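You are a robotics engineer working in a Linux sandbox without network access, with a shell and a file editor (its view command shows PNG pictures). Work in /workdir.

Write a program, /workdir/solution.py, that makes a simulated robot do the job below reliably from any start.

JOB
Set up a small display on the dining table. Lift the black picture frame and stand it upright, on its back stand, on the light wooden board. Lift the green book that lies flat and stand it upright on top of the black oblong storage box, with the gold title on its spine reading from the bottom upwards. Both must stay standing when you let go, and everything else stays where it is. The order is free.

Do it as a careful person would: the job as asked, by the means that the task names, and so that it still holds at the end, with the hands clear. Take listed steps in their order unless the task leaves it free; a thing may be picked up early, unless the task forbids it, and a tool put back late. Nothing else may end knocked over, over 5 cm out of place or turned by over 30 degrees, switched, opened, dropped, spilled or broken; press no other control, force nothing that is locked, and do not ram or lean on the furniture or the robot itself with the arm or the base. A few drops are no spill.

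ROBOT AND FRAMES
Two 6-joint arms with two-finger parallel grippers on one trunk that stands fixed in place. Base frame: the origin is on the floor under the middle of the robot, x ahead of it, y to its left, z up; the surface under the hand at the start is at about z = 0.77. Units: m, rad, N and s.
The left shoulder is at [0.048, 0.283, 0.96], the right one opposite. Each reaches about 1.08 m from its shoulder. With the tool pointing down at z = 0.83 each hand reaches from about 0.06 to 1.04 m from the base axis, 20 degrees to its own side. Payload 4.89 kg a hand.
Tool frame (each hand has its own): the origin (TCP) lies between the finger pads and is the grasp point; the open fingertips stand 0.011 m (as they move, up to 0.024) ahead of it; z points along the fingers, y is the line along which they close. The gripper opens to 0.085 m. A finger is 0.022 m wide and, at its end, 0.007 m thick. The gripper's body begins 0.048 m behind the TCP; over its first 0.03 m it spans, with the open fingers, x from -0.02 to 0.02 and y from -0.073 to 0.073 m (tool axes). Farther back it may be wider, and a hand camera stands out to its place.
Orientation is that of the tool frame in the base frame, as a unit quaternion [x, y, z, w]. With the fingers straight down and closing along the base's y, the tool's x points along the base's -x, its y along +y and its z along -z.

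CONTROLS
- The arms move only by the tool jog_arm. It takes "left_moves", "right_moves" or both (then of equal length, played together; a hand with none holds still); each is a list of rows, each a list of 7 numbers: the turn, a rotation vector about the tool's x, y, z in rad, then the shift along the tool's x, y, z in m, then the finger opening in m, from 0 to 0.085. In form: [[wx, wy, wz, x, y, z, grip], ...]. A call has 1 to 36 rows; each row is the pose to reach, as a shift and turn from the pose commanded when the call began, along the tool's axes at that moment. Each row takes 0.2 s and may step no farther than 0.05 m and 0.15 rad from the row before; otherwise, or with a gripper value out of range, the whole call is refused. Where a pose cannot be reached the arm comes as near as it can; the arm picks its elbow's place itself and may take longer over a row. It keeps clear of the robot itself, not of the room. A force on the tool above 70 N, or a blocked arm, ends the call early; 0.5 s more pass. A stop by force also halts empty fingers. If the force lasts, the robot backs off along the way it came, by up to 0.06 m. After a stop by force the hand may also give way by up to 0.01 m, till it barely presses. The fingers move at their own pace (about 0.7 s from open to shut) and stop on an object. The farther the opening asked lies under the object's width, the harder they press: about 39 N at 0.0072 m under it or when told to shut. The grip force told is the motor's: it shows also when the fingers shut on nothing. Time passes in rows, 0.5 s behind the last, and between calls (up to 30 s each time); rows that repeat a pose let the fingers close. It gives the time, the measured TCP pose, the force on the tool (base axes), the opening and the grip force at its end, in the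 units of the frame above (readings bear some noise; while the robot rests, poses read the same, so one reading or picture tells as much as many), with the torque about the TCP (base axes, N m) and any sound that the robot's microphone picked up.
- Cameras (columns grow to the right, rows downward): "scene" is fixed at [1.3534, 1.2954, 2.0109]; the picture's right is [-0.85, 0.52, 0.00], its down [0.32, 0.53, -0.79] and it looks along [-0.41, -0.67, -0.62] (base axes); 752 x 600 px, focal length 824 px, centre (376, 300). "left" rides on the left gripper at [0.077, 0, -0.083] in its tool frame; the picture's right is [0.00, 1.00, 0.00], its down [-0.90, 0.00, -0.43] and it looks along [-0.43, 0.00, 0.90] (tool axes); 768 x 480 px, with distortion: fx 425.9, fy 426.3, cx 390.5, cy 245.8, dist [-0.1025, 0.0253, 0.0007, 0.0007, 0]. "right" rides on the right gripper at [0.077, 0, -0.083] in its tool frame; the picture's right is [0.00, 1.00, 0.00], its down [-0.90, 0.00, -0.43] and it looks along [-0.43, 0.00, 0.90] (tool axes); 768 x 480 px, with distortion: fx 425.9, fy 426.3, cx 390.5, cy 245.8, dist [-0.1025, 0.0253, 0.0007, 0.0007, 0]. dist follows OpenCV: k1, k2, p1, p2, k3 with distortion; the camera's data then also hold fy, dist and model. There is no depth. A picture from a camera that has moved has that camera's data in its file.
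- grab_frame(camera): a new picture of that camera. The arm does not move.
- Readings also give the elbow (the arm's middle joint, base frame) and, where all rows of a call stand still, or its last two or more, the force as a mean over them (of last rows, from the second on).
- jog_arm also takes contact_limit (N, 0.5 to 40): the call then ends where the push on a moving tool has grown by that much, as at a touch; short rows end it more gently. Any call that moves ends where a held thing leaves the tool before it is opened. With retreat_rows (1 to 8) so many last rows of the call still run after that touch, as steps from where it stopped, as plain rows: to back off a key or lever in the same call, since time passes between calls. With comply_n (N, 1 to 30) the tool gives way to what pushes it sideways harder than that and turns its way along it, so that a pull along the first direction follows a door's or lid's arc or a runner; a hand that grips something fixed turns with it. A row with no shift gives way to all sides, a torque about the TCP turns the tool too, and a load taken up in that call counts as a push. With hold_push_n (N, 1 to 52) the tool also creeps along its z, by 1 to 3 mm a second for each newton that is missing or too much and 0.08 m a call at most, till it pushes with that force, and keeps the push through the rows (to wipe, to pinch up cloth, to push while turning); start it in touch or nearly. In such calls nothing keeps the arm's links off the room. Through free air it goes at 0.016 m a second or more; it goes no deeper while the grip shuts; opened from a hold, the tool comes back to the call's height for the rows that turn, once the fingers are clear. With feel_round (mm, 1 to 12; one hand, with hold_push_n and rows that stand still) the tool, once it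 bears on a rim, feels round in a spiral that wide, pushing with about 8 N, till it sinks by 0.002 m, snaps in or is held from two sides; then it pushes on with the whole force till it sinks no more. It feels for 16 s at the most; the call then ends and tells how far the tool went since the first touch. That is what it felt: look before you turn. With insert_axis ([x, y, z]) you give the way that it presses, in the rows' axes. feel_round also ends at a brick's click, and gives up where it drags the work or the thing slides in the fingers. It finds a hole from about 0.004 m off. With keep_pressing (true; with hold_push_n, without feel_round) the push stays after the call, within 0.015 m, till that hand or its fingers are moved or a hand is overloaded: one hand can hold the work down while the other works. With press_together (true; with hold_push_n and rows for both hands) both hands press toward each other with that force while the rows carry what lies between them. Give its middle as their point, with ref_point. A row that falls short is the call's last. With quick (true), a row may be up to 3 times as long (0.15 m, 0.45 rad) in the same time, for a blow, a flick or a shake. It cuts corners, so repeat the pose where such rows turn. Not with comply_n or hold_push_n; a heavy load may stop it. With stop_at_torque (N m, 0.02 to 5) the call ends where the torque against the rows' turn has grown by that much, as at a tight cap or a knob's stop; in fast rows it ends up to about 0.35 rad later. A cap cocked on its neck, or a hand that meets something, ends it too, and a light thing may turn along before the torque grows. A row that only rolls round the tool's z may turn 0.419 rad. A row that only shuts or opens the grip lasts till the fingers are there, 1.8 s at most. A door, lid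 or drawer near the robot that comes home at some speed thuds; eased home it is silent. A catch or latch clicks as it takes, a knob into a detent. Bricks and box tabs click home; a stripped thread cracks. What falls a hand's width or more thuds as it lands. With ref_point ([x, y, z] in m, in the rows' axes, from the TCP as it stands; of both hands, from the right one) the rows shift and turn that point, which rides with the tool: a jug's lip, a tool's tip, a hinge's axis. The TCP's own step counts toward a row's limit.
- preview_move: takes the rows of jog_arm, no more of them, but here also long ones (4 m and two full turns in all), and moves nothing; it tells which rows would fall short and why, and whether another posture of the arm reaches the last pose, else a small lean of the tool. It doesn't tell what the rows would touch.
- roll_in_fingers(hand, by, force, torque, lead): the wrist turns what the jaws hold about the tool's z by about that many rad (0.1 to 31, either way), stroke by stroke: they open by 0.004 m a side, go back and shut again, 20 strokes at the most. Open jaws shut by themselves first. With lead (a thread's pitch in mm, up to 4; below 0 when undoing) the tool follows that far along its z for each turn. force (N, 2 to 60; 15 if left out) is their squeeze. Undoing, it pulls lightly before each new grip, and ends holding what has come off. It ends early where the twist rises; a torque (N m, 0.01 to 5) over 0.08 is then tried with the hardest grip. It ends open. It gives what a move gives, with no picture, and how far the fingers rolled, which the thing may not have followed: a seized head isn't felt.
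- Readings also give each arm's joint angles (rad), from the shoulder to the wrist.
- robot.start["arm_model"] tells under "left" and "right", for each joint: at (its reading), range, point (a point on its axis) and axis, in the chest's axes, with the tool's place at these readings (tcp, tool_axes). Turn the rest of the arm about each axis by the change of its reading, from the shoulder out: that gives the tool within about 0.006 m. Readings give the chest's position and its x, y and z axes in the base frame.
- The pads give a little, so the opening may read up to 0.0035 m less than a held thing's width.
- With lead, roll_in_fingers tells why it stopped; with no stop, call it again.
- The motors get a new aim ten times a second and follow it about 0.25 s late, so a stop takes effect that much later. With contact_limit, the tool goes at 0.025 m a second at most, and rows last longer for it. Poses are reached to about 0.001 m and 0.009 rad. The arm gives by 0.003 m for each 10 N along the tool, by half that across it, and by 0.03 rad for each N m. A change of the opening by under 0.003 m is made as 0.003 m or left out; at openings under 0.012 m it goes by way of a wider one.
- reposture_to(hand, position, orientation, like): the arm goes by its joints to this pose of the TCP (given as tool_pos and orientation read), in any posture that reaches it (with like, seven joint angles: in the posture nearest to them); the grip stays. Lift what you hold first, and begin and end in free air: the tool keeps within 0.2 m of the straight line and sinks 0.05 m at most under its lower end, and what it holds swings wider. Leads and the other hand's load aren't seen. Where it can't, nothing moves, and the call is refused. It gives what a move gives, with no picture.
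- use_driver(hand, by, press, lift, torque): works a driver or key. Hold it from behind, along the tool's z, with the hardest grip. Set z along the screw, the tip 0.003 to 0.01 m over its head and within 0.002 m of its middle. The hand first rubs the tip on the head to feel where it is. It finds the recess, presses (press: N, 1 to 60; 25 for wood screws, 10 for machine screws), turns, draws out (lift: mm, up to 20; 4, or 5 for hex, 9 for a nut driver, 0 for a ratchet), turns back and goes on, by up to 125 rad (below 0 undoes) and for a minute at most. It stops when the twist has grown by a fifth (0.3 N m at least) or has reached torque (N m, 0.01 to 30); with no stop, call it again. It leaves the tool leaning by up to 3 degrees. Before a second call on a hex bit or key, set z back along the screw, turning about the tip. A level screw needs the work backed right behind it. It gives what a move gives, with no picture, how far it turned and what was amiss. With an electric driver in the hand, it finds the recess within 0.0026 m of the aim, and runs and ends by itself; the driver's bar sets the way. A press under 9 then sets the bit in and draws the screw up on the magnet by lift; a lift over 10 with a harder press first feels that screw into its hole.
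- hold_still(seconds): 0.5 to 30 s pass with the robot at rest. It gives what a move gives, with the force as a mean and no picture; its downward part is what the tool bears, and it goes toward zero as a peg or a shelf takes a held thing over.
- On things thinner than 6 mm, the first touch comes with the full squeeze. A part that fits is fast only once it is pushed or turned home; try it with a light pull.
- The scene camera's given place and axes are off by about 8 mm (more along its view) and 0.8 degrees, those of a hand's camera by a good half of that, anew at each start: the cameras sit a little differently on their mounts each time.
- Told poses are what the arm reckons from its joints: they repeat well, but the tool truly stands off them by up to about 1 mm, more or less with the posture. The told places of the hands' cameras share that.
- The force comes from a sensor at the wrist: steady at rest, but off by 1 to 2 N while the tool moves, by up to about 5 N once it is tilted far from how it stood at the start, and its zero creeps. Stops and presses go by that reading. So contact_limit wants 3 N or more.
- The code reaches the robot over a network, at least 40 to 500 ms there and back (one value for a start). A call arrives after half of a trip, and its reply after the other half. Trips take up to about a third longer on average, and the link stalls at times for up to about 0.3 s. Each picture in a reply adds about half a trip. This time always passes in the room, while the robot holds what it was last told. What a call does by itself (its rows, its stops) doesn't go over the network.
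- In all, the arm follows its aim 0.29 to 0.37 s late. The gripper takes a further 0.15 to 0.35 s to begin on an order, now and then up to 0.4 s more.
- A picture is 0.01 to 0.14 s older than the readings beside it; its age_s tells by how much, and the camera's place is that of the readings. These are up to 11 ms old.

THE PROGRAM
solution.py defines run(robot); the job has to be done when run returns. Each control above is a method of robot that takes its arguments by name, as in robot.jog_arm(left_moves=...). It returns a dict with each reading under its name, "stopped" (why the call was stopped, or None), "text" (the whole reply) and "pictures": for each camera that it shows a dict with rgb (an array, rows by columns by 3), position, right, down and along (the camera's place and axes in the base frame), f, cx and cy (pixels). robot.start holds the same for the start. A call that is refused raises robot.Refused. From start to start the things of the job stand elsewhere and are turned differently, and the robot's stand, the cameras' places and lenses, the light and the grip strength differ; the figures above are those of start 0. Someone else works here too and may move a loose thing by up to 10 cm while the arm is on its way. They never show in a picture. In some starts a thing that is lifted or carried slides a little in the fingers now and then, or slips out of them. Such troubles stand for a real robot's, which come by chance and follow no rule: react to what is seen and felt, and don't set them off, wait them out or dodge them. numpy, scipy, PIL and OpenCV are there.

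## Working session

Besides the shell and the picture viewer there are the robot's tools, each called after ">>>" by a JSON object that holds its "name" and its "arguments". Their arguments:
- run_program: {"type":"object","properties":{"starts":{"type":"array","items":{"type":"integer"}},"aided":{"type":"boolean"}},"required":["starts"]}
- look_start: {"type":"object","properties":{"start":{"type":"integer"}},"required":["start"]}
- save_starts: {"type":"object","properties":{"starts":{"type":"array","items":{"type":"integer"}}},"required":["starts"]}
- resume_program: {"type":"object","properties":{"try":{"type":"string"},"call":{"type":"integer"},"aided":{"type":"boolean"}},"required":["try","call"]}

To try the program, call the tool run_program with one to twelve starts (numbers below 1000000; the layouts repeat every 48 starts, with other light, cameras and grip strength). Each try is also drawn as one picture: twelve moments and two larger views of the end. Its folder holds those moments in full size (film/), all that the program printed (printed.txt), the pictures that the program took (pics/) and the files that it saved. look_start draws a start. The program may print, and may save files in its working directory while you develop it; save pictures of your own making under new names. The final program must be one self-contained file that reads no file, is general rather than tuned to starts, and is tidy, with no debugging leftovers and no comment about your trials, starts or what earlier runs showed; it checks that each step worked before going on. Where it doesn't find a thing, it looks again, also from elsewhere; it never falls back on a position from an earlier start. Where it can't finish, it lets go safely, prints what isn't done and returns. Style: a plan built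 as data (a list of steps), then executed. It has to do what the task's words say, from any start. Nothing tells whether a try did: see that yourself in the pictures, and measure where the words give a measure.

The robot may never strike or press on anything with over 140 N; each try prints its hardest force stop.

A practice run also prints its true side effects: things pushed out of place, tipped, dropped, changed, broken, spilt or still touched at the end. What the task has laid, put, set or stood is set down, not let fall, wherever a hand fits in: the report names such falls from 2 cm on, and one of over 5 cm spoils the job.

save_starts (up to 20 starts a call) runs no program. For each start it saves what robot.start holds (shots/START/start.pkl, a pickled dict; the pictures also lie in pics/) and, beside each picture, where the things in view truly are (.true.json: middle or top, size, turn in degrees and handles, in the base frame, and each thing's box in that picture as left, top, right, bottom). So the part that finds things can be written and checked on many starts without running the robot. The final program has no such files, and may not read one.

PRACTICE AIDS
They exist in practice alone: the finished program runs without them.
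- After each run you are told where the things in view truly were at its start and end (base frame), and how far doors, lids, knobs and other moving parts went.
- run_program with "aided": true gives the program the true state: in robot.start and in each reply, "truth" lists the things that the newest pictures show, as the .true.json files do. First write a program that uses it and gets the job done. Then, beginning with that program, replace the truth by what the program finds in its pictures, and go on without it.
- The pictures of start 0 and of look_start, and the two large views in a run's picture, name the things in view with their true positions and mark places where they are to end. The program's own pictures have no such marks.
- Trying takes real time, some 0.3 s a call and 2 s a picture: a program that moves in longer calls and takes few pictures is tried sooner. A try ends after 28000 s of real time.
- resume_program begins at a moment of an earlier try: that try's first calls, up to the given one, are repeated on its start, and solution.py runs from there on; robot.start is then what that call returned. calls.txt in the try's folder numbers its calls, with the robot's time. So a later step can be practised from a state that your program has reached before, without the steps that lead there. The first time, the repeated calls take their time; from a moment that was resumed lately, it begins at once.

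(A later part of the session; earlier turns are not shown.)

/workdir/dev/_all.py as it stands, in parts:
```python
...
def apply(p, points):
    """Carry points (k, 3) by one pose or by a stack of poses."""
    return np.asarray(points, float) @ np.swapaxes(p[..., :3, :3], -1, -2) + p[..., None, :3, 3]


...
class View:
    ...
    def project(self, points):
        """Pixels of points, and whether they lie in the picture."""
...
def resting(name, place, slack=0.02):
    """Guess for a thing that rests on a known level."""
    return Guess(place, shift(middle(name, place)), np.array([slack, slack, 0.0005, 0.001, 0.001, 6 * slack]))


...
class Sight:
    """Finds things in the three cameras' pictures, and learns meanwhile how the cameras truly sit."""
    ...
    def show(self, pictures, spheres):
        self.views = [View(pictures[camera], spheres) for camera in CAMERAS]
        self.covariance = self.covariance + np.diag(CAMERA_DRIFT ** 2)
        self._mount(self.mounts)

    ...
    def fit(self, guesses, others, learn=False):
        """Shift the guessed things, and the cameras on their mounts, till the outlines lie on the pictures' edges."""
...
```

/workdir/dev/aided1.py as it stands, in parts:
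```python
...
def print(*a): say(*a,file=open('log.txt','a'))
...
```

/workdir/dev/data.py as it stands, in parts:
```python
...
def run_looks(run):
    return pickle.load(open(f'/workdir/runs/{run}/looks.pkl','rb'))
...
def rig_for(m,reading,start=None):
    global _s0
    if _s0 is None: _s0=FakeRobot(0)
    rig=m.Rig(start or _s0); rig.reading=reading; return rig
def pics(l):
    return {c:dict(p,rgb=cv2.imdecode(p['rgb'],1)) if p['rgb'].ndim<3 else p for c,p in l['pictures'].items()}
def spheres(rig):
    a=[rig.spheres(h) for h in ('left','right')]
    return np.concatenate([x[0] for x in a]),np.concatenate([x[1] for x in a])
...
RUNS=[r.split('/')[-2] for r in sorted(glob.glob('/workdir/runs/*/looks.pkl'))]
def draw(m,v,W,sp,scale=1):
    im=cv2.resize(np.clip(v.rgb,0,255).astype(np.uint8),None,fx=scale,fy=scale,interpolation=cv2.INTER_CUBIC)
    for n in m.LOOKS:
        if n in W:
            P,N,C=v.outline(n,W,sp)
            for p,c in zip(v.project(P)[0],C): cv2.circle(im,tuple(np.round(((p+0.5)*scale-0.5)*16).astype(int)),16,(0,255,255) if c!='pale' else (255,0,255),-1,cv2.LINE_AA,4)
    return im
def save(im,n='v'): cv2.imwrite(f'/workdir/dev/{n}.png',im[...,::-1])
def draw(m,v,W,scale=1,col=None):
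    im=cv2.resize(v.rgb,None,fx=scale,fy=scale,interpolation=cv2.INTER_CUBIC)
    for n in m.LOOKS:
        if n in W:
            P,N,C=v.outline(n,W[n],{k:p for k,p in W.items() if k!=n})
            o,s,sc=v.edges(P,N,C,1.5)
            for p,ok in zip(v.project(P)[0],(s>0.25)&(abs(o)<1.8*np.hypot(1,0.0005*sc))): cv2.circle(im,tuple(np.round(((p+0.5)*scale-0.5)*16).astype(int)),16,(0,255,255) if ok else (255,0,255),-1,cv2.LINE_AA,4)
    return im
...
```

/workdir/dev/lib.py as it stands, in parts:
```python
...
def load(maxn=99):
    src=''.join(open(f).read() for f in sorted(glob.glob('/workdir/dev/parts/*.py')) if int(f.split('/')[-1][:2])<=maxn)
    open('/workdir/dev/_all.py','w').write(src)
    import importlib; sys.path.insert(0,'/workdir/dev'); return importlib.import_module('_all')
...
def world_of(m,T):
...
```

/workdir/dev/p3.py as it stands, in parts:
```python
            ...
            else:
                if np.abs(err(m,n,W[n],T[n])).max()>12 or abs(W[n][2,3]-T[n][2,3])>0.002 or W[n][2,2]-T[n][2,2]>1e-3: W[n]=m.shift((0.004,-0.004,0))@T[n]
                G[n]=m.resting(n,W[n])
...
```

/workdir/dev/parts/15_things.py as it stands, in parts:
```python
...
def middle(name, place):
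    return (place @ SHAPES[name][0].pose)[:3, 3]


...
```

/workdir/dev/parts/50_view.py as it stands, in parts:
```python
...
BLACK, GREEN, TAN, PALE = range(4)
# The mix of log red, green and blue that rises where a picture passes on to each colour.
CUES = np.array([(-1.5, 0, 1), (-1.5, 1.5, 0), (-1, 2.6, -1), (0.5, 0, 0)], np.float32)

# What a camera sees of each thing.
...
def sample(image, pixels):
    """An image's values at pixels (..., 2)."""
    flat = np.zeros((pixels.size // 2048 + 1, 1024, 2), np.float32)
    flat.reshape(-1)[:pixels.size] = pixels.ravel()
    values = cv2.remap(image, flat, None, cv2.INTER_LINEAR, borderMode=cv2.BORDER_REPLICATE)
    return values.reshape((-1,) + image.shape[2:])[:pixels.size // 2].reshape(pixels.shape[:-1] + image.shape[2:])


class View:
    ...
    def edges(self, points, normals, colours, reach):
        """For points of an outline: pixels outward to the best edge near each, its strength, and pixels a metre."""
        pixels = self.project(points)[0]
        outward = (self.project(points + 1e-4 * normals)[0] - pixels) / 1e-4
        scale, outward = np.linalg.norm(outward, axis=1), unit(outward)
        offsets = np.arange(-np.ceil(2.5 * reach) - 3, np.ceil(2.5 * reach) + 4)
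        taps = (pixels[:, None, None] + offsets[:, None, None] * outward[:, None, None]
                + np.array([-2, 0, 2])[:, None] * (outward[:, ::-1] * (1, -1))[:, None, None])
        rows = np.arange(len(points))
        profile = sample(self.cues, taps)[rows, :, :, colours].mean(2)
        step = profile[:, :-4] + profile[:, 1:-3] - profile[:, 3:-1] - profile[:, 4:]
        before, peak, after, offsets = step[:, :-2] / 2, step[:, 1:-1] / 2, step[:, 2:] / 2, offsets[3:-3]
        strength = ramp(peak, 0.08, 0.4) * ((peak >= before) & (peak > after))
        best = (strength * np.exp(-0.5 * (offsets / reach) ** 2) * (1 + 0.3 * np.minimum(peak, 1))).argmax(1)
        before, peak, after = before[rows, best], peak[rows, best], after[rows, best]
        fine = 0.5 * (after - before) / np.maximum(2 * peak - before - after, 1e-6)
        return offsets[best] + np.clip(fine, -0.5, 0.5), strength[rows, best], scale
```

```bash
cd /workdir/dev && sed -i 's/                if np.abs(err(m,n,W\[n\],T\[n\])).max()>12 or abs(W\[n\]\[2,3\]-T\[n\]\[2,3\])>0.002 or W\[n\]\[2,2\]-T\[n\]\[2,2\]>1e-3: /                if n in T and (np.abs(err(m,n,W[n],T[n])).max()>12 or abs(W[n][2,3]-T[n][2,3])>0.002 or abs(W[n][2,2]-T[n][2,2])>1e-4): /' p3.py && python p3.py
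```

```text
5_start0 
5_start10  flif[ 0 -1  0] s1 r-0 0.98 fcar[-1  0  1] s-5 r-2 0.93 flow[-1  1  1] s-5 r-1 0.93 blif[-2  2  0] s2 r0 0.77 bcar[1 2 2] s-15 r0 0.96 blow[1 2 3] s-14 r0 0.96
5_start21  flif[0 2 0] s-0 r1 0.88 fcar[1 0 2] s-5 r1 0.82 flow[2 0 1] s-6 r1 0.82
5_start24  flif[ 1 -2  0] s-0 r-0 0.94 fcar[ 2 -1  0] s-1 r-0 0.77 flow[ 2 -1  0] s-0 r0 0.78 blif[ 0 -1  0] s0 r-1 0.67 bcar[1 0 1] s-3 r4 0.40 blow[ 1 -1  1] s-3 r4 0.32
7_start0  flif[2 0 1] s0 r0 0.92 fcar[1 0 1] s-13 r-1 0.99 flow[1 1 1] s-13 r-1 0.98 blif[1 2 1] s-1 r1 0.74 bcar[1 0 0] s1 r-0 0.68 blow[1 0 0] s0 r-0 0.61
7_start1  flif[-1 -1  0] s0 r0 0.86 fcar[0 1 0] s-1 r0 0.81 flow[0 1 1] s-0 r0 0.84 blif[1 0 0] s1 r-1 0.92 bcar[ 0  0 -1] s1 r-2 0.86 blow[ 1 -1 -3] s-1 r-1 0.71
7_start11  flif[ 1 -1  0] s-0 r0 0.89 fcar[ 1 -3  1] s2 r0 0.74 flow[ 1 -3  0] s2 r-0 0.78 blif[ 0 -1  0] s-1 r-0 0.89 bcar[0 1 3] s3 r-0 0.69 blow[0 1 4] s4 r-0 0.71
7_start12  flif[2 1 0] s1 r-0 0.80 fcar[1 1 1] s-15 r0 0.86 flow[0 1 1] s-15 r-0 0.86 blif[ 1 -2  1] s-1 r-1 0.81 bcar[ 1 -2 -1] s-19 r-2 0.46 blow[  0  -2 -15] s-33 r-1 0.47
7_start13  flif[1 0 0] s0 r-0 0.94 fcar[ 2 -1  0] s-0 r-0 0.88 flow[ 2 -1  1] s0 r-0 0.89 blif[2 0 1] s-2 r-0 0.89 bcar[ 1 -1  2] s-1 r-0 0.81 blow[ 0 -1  1] s-1 r-0 0.76
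7_start2  flif[1 0 0] s-0 r0 0.84 fcar[ 0 -1  1] s-5 r0 0.84 flow[ 0 -1  1] s-4 r0 0.87 blif[2 1 1] s-1 r-1 0.71 bcar[ 3 -3  0] s-4 r-3 0.69 blow[ 2 -3  0] s-4 r-3 0.64
7_start3  flif[ 0 -1  0] s-38 r-0 0.85 fcar[-13  18  15] s-41 r-0 0.20 flif[ 1 -1  0] s-27 r2 0.86 fcar[0 1 0] s-26 r2 0.96 flow[0 1 0] s-26 r1 0.95 blif[-1 -2  0] s-1 r-0 0.77 bcar[-3 -2  1] s-21 r0 0.83 blow[-3 -2  2] s-21 r-0 0.83
7_start4 
7_start6  flif[ 0 -1  0] s-1 r0 0.91 fcar[-2  0  1] s-1 r0 0.86 flow[-2 -1  0] s-2 r0 0.87 blif[-2 -2  0] s1 r-0 0.85 bcar[ 2 -2  3] s3 r-0 0.83 blow[ 1 -2  2] s3 r-0 0.80
7_start7  flif[2 0 0] s-0 r-0 0.91 fcar[0 1 2] s-4 r-0 0.91 flow[0 1 2] s-4 r-0 0.92 blif[1 1 1] s-1 r1 0.71 bcar[-1  0  3] s3 r-0 0.70 blow[ 0  1 -2] s-3 r-0 0.60
7_start8  flif[-1 -1 -1] s-0 r-0 0.91 fcar[-1 -1  2] s2 r-1 0.90 flow[-1 -1  2] s2 r-0 0.92 blif[0 1 0] s-1 r-0 0.79 bcar[1 0 0] s1 r-0 0.78 blow[1 0 0] s1 r-0 0.74
7_start9  flif[0 0 1] s1 r-0 0.89 fcar[-2  0  1] s1 r0 0.93 flow[-2  0  1] s0 r-0 0.93
('survey', 'book') mean [0.9 0.4] rms [2.5 2.2 0.4] max [4.6 4.3 0.6] support min 0.83
('survey', 'frame') mean [ 1.3 -0.6] rms [3.5 3.2 0.5] max [6.8 8.1 1.1] support min 0.81
('survey', 'box') mean [ 1.  -0.1] rms [3.5 2.9 0.4] max [6.3 5.2 0.7] support min 0.74
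('survey', 'board') mean [ 0.8 -0.9] rms [3.1 3.5 0.4] max [6.4 6.4 0.8] support min 0.69
('frame waiting', 'book') mean [0.6 0.8] rms [1.8 1.8 0.3] max [3.3 3.2 0.6] support min 0.87
('frame waiting', 'frame') mean [ 1.4 -0.7] rms [2.3 1.3 0.4] max [3.6 3.3 0.9] support min 0.81
('frame waiting', 'box') mean [1.3 0.6] rms [2.3 1.3 0.4] max [4.8 2.5 0.6] support min 0.70
('frame waiting', 'board') mean [0.6 0.1] rms [1.7 2.5 0.4] max [3.2 5.3 0.7] support min 0.52
frame lifted rms [1.029 1.093 0.513]
frame carried rms [3.506 4.663 3.905]
('frame carried', 'book') mean [0.2 0.9] rms [1.3 1.6 0.3] max [2.3 2.9 0.6] support min 0.90
('frame carried', 'box') mean [1.1 0.6] rms [1.7 1.2 0.3] max [3.6 2.1 0.5] support min 0.68
('frame carried', 'board') mean [0.9 0.1] rms [1.8 1.4 0.4] max [4.8 2.2 0.6] support min 0.82
frame lowered rms [1.394 1.229 1.127]
('frame done', 'book') mean [0.5 0.7] rms [1.5 1.5 0.3] max [2.5 2.5 0.6] support min 0.81
('frame done', 'frame') mean [ 0.1 -0.2] rms [1.5 1.2 0.4] max [2.8 2.2 0.7] support min 0.69
('frame done', 'box') mean [1.2 0.6] rms [1.8 1.3 0.3] max [3.7 2.4 0.5] support min 0.79
('frame done', 'board') mean [ 0.9 -0.4] rms [1.6 1.5 0.3] max [3.4 2.7 0.5] support min 0.77
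('book waiting', 'book') mean [ 0.8 -0.1] rms [1.3 1.8 0.6] max [2.5 3.2 1.5] support min 0.63
('book waiting', 'frame') mean [ 0.1 -0.1] rms [1.7 1.2 0.3] max [2.8 2.2 0.4] support min 0.69
('book waiting', 'box') mean [1.  0.6] rms [1.5 1.2 0.3] max [2.6 2.1 0.6] support min 0.56
('book waiting', 'board') mean [ 1.2 -1.3] rms [1.6 1.6 0.4] max [3.3 2.9 0.6] support min 0.62
('book entered', 'book') mean [ 0.9 -0.1] rms [1.5 1.6 0.6] max [2.8 3.3 1.7] support min 0.67
('book entered', 'frame') mean [ 0.1 -0.1] rms [1.7 1.2 0.3] max [2.8 2.2 0.4] support min 0.70
('book entered', 'box') mean [0.9 0.6] rms [1.5 1.2 0.3] max [2.5 2.1 0.6] support min 0.57
('book entered', 'board') mean [ 1.2 -1.4] rms [1.7 1.6 0.4] max [3.2 2.9 0.6] support min 0.63
book lifted rms [1.258 1.426 0.661]
book carried rms [1.422 1.466 1.863]
('book carried', 'frame') mean [ 0.1 -0.3] rms [1.7 1.3 0.3] max [2.8 2.3 0.4] support min 0.70
('book carried', 'box') mean [ 0.7 -0.3] rms [1.3 1.1 0.3] max [2.1 2.1 0.5] support min 0.66
('book carried', 'board') mean [ 1.3 -1.6] rms [1.8 1.8 0.4] max [3.3 2.9 0.6] support min 0.65
book lowered rms [1.234 1.623 4.856]
('book done', 'book') mean [ 1.3 -0.1] rms [1.8 1.1 0.4] max [3.5 2.5 0.8] support min 0.53
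('book done', 'frame') mean [ 0.1 -0.5] rms [1.5 1.4 0.3] max [2.7 2.9 0.6] support min 0.70
('book done', 'box') mean [1.2 0.1] rms [1.5 0.8 0.3] max [2.5 1.6 0.5] support min 0.79
('book done', 'board') mean [ 0.9 -1.1] rms [1.5 1.5 0.4] max [3.5 2.4 0.5] support min 0.73
```

```bash
cd /workdir/dev && cat > p4.py <<'E'
from data import *
m=load(60)
rows=[]
for r,tag in (('007_start12','book lowered'),('005_start24','book lowered'),('007_start2','book waiting'),('007_start2','spine')):
    S=m.Sight()
    for l in run_looks(r):
        rig=rig_for(m,l['reading']); T=world_of(m,l['truth']); T.pop('canister',0)
        if l['tag'] in('survey','frame waiting','spine',tag):
            S.show(pics(l),spheres(rig)); F=S.fit({n:m.resting(n,p,0.003) for n,p in T.items()},{},True)
        if l['tag']==tag:
            W={n:f.place for n,f in F.items()}; ims=[]
            for v in S.views:
                im=draw(m,v,W); c=v.project(m.middle('book',W['book']))[0]; c=np.clip(c,(200,160),np.array(im.shape[1::-1])-(200,160)).astype(int)
                ims.append(im[c[1]-160:c[1]+160,c[0]-200:c[0]+200])
            rows.append(np.hstack(ims)); break
save(np.vstack(rows))
E
python p4.py
```

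```text
(no output)
```

View /workdir/dev/v.png

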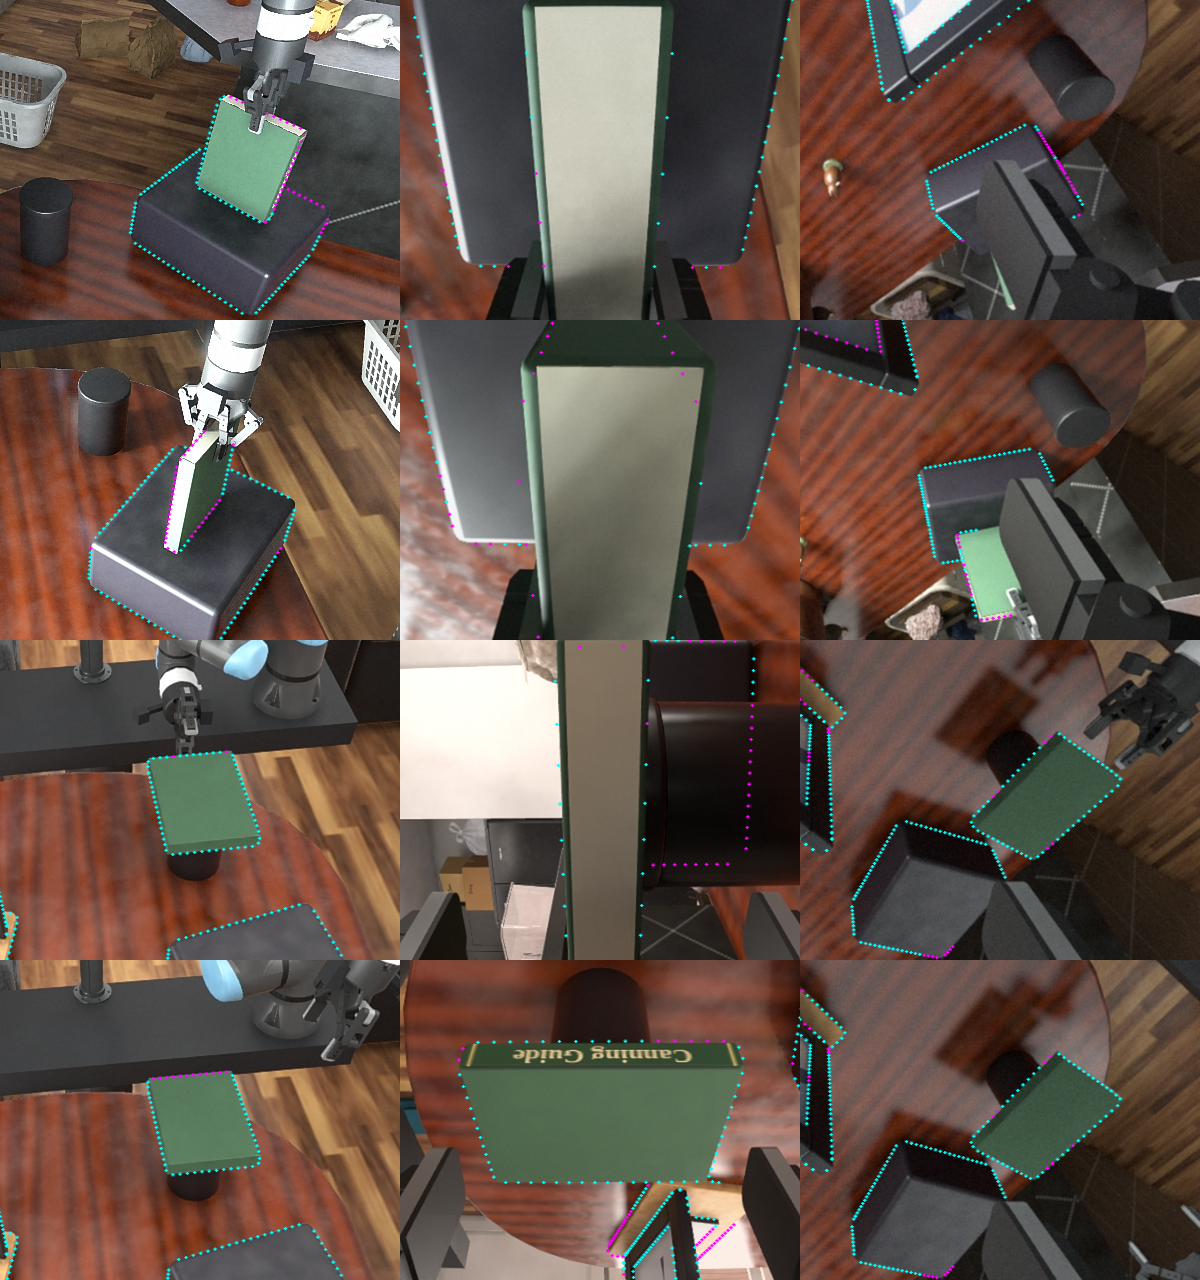

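```bash
cd /workdir/dev && python - <<'E'
s=open('parts/50_view.py').read()
s=s.replace("""CUES = np.array([(-1.5, 0, 1), (-1.5, 1.5, 0), (-1, 2.6, -1), (0.5, 0, 0)], np.float32)
""","""CUES = np.array([(-1.5, 0, 1), (-1.5, 1.5, 0), (-1, 2.6, -1), (-0.3, 0.8, 0)], np.float32)
# What else may show at an edge of each colour: between the book's green covers lie its pale pages.
OR_ELSE = np.array([BLACK, PALE, TAN, PALE])
""")
s=s.replace("""        profile = sample(self.cues, taps)[rows, :, :, colours].mean(2)
        step = profile[:, :-4] + profile[:, 1:-3] - profile[:, 3:-1] - profile[:, 4:]
        before, peak, after, offsets = step[:, :-2] / 2, step[:, 1:-1] / 2, step[:, 2:] / 2, offsets[3:-3]
""","""        profile = sample(self.cues, taps).mean(2)
        step = (profile[:, :-4] + profile[:, 1:-3] - profile[:, 3:-1] - profile[:, 4:]) / 2
        step = np.maximum(step[rows, :, colours], 0.7 * step[rows, :, OR_ELSE[colours]])
        before, peak, after, offsets = step[:, :-2], step[:, 1:-1], step[:, 2:], offsets[3:-3]
""")
open('parts/50_view.py','w').write(s)
E
python p3.py | grep -v "^(" | cut -c1-250 | sed 's/flif.*flow//' ; cat > p5.py <<'E'
from data import *
m=load(60)
ims=[]
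for r in RUNS:
    S=m.Sight()
    for l in run_looks(r):
        if l['tag'] in('survey','frame waiting','spine'):
            rig=rig_for(m,l['reading']); T=world_of(m,l['truth']); T.pop('canister',0)
            S.show(pics(l),spheres(rig)); F=S.fit({n:m.resting(n,p,0.01) for n,p in T.items()},{},True)
        if l['tag']=='spine':
            v=S.views[1]; B=F['book'].place
            y,z=np.meshgrid(np.linspace(-0.013,0.013,53),np.linspace(0.022,0.178,313),indexing='ij')
            px=v.project(m.apply(B,np.stack([0*y+0.075,y,z],-1).reshape(-1,3)))[0].reshape(y.shape+(2,))
            strip=m.sample(v.rgb.astype(np.float32),px); green=m.sample(v.colours,px)[...,1].mean()
            g=cv2.GaussianBlur(np.log(strip[...,0]+12),(0,0),0.8)
            prof=np.abs(g[:,2:]-g[:,:-2]).mean(1)
            p=np.clip(prof-prof.min(),0,None); p/=p.max()
            band=np.flatnonzero(p>0.6); up=p[max(band[0]-9,0):band[0]-2].sum(); dn=p[band[-1]+3:band[-1]+10].sum()
            print(r,'green %.2f max %.3f min %.3f'%(green,prof.max(),prof.min()),band[[0,-1]],'up %.2f dn %.2f'%(up,dn))
            pl=np.zeros((53,100,3),np.uint8)
            for i,q in enumerate(p): pl[i,:int(q*99)]=255
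            ims.append(np.hstack([strip.astype(np.uint8),pl]))
if len(ims)%2: ims.append(ims[0])
save(cv2.resize(np.hstack([np.vstack(ims[::2]),np.vstack(ims[1::2])]),None,fx=1.5,fy=1.5))
E
python p5.py
```

```text
5_start0 
5_start10  [-1  1  1] s-5 r-1 0.93 blif[-2  2  0] s2 r0 0.85 bcar[1 2 2] s-15 r0 0.98 blow[1 2 3] s-14 r0 0.98
5_start21  [2 0 1] s-6 r1 0.82
5_start24  [ 2 -1  0] s-0 r0 0.78 blif[ 0 -1  1] s1 r0 0.80 bcar[ 1 -1  0] s-3 r4 0.73 blow[ 1 -1  0] s-3 r4 0.74
7_start0  [2 1 1] s-13 r-0 0.98 blif[1 1 1] s-0 r0 0.81 bcar[ 1 -1  1] s1 r0 0.79 blow[1 0 1] s1 r0 0.76
7_start1  [0 1 0] s-0 r0 0.84 blif[0 1 0] s1 r-1 0.95 bcar[0 0 0] s3 r-2 0.94 blow[0 0 2] s4 r-1 0.91
7_start11  [ 1 -3  0] s2 r-0 0.78 blif[-1 -1  0] s1 r-0 0.92 bcar[0 1 2] s2 r-0 0.80 blow[0 1 2] s2 r-0 0.79
7_start12  [1 1 1] s-15 r-0 0.85 blif[ 2 -2  1] s-2 r-1 0.88 bcar[ 2 -1  1] s-17 r-2 0.82 blow[ 1 -2  1] s-17 r-1 0.83
7_start13  [ 2 -1  1] s0 r-0 0.89 blif[2 0 0] s-2 r-0 0.93 bcar[1 0 2] s-1 r-0 0.91 blow[0 0 2] s-1 r-0 0.91
7_start2  [ 0 -1  1] s-5 r0 0.88 blif[2 1 1] s-1 r-0 0.73 bcar[2 1 1] s-2 r-1 0.73 blow[ 2 -3  0] s-4 r-3 0.72
7_start3  [0 1 0] s-26 r1 0.96 blif[-1 -2  0] s-1 r-0 0.84 bcar[-2 -2  1] s-21 r1 0.97 blow[-2 -1  1] s-21 r0 0.95
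7_start4 
7_start6  [-2 -1  0] s-2 r0 0.87 blif[-2 -1  0] s1 r-0 0.88 bcar[ 2 -2  3] s3 r-0 0.86 blow[ 1 -2  2] s2 r-0 0.84
7_start7  [0 1 2] s-4 r-0 0.92 blif[1 1 1] s-1 r1 0.78 bcar[-1  0  3] s2 r-0 0.81 blow[0 1 4] s3 r-0 0.75
7_start8  [-2 -1  2] s2 r-0 0.92 blif[0 1 0] s-1 r-0 0.82 bcar[1 0 0] s1 r-0 0.80 blow[1 0 1] s1 r-0 0.80
7_start9  [-2  0  1] s0 r-0 0.93
frame lifted rms [1.048 1.144 0.5  ]
frame carried rms [3.304 5.178 3.454]
frame lowered rms [1.38  1.178 1.134]
book lifted rms [1.365 1.331 0.683]
book carried rms [1.223 1.028 1.608]
book lowered rms [1.131 1.461 1.826]
005_start10 green 0.82 max 0.223 min 0.010 [15 32] up 2.09 dn 1.03
005_start21 green 0.78 max 0.234 min 0.012 [17 32] up 2.25 dn 1.15
005_start24 green 0.78 max 0.217 min 0.010 [19 35] up 2.26 dn 0.96
007_start0 green 0.83 max 0.239 min 0.009 [16 32] up 2.13 dn 1.10
007_start1 green 0.65 max 0.205 min 0.009 [17 33] up 2.20 dn 1.15
007_start11 green 0.83 max 0.242 min 0.015 [18 32] up 2.25 dn 1.06
007_start12 green 0.79 max 0.224 min 0.014 [18 33] up 2.30 dn 1.27
007_start13 green 0.75 max 0.249 min 0.008 [18 33] up 2.17 dn 1.01
007_start2 green 0.63 max 0.206 min 0.006 [12 27] up 2.51 dn 1.32
007_start3 green 0.78 max 0.263 min 0.018 [18 33] up 2.23 dn 0.78
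007_start6 green 0.82 max 0.259 min 0.006 [18 34] up 2.15 dn 0.82
007_start7 green 0.74 max 0.214 min 0.011 [12 30] up 1.98 dn 1.13
007_start8 green 0.86 max 0.223 min 0.013 [16 32] up 2.22 dn 1.08
007_start9 green 0.76 max 0.212 min 0.021 [13 30] up 2.03 dn 1.17
```

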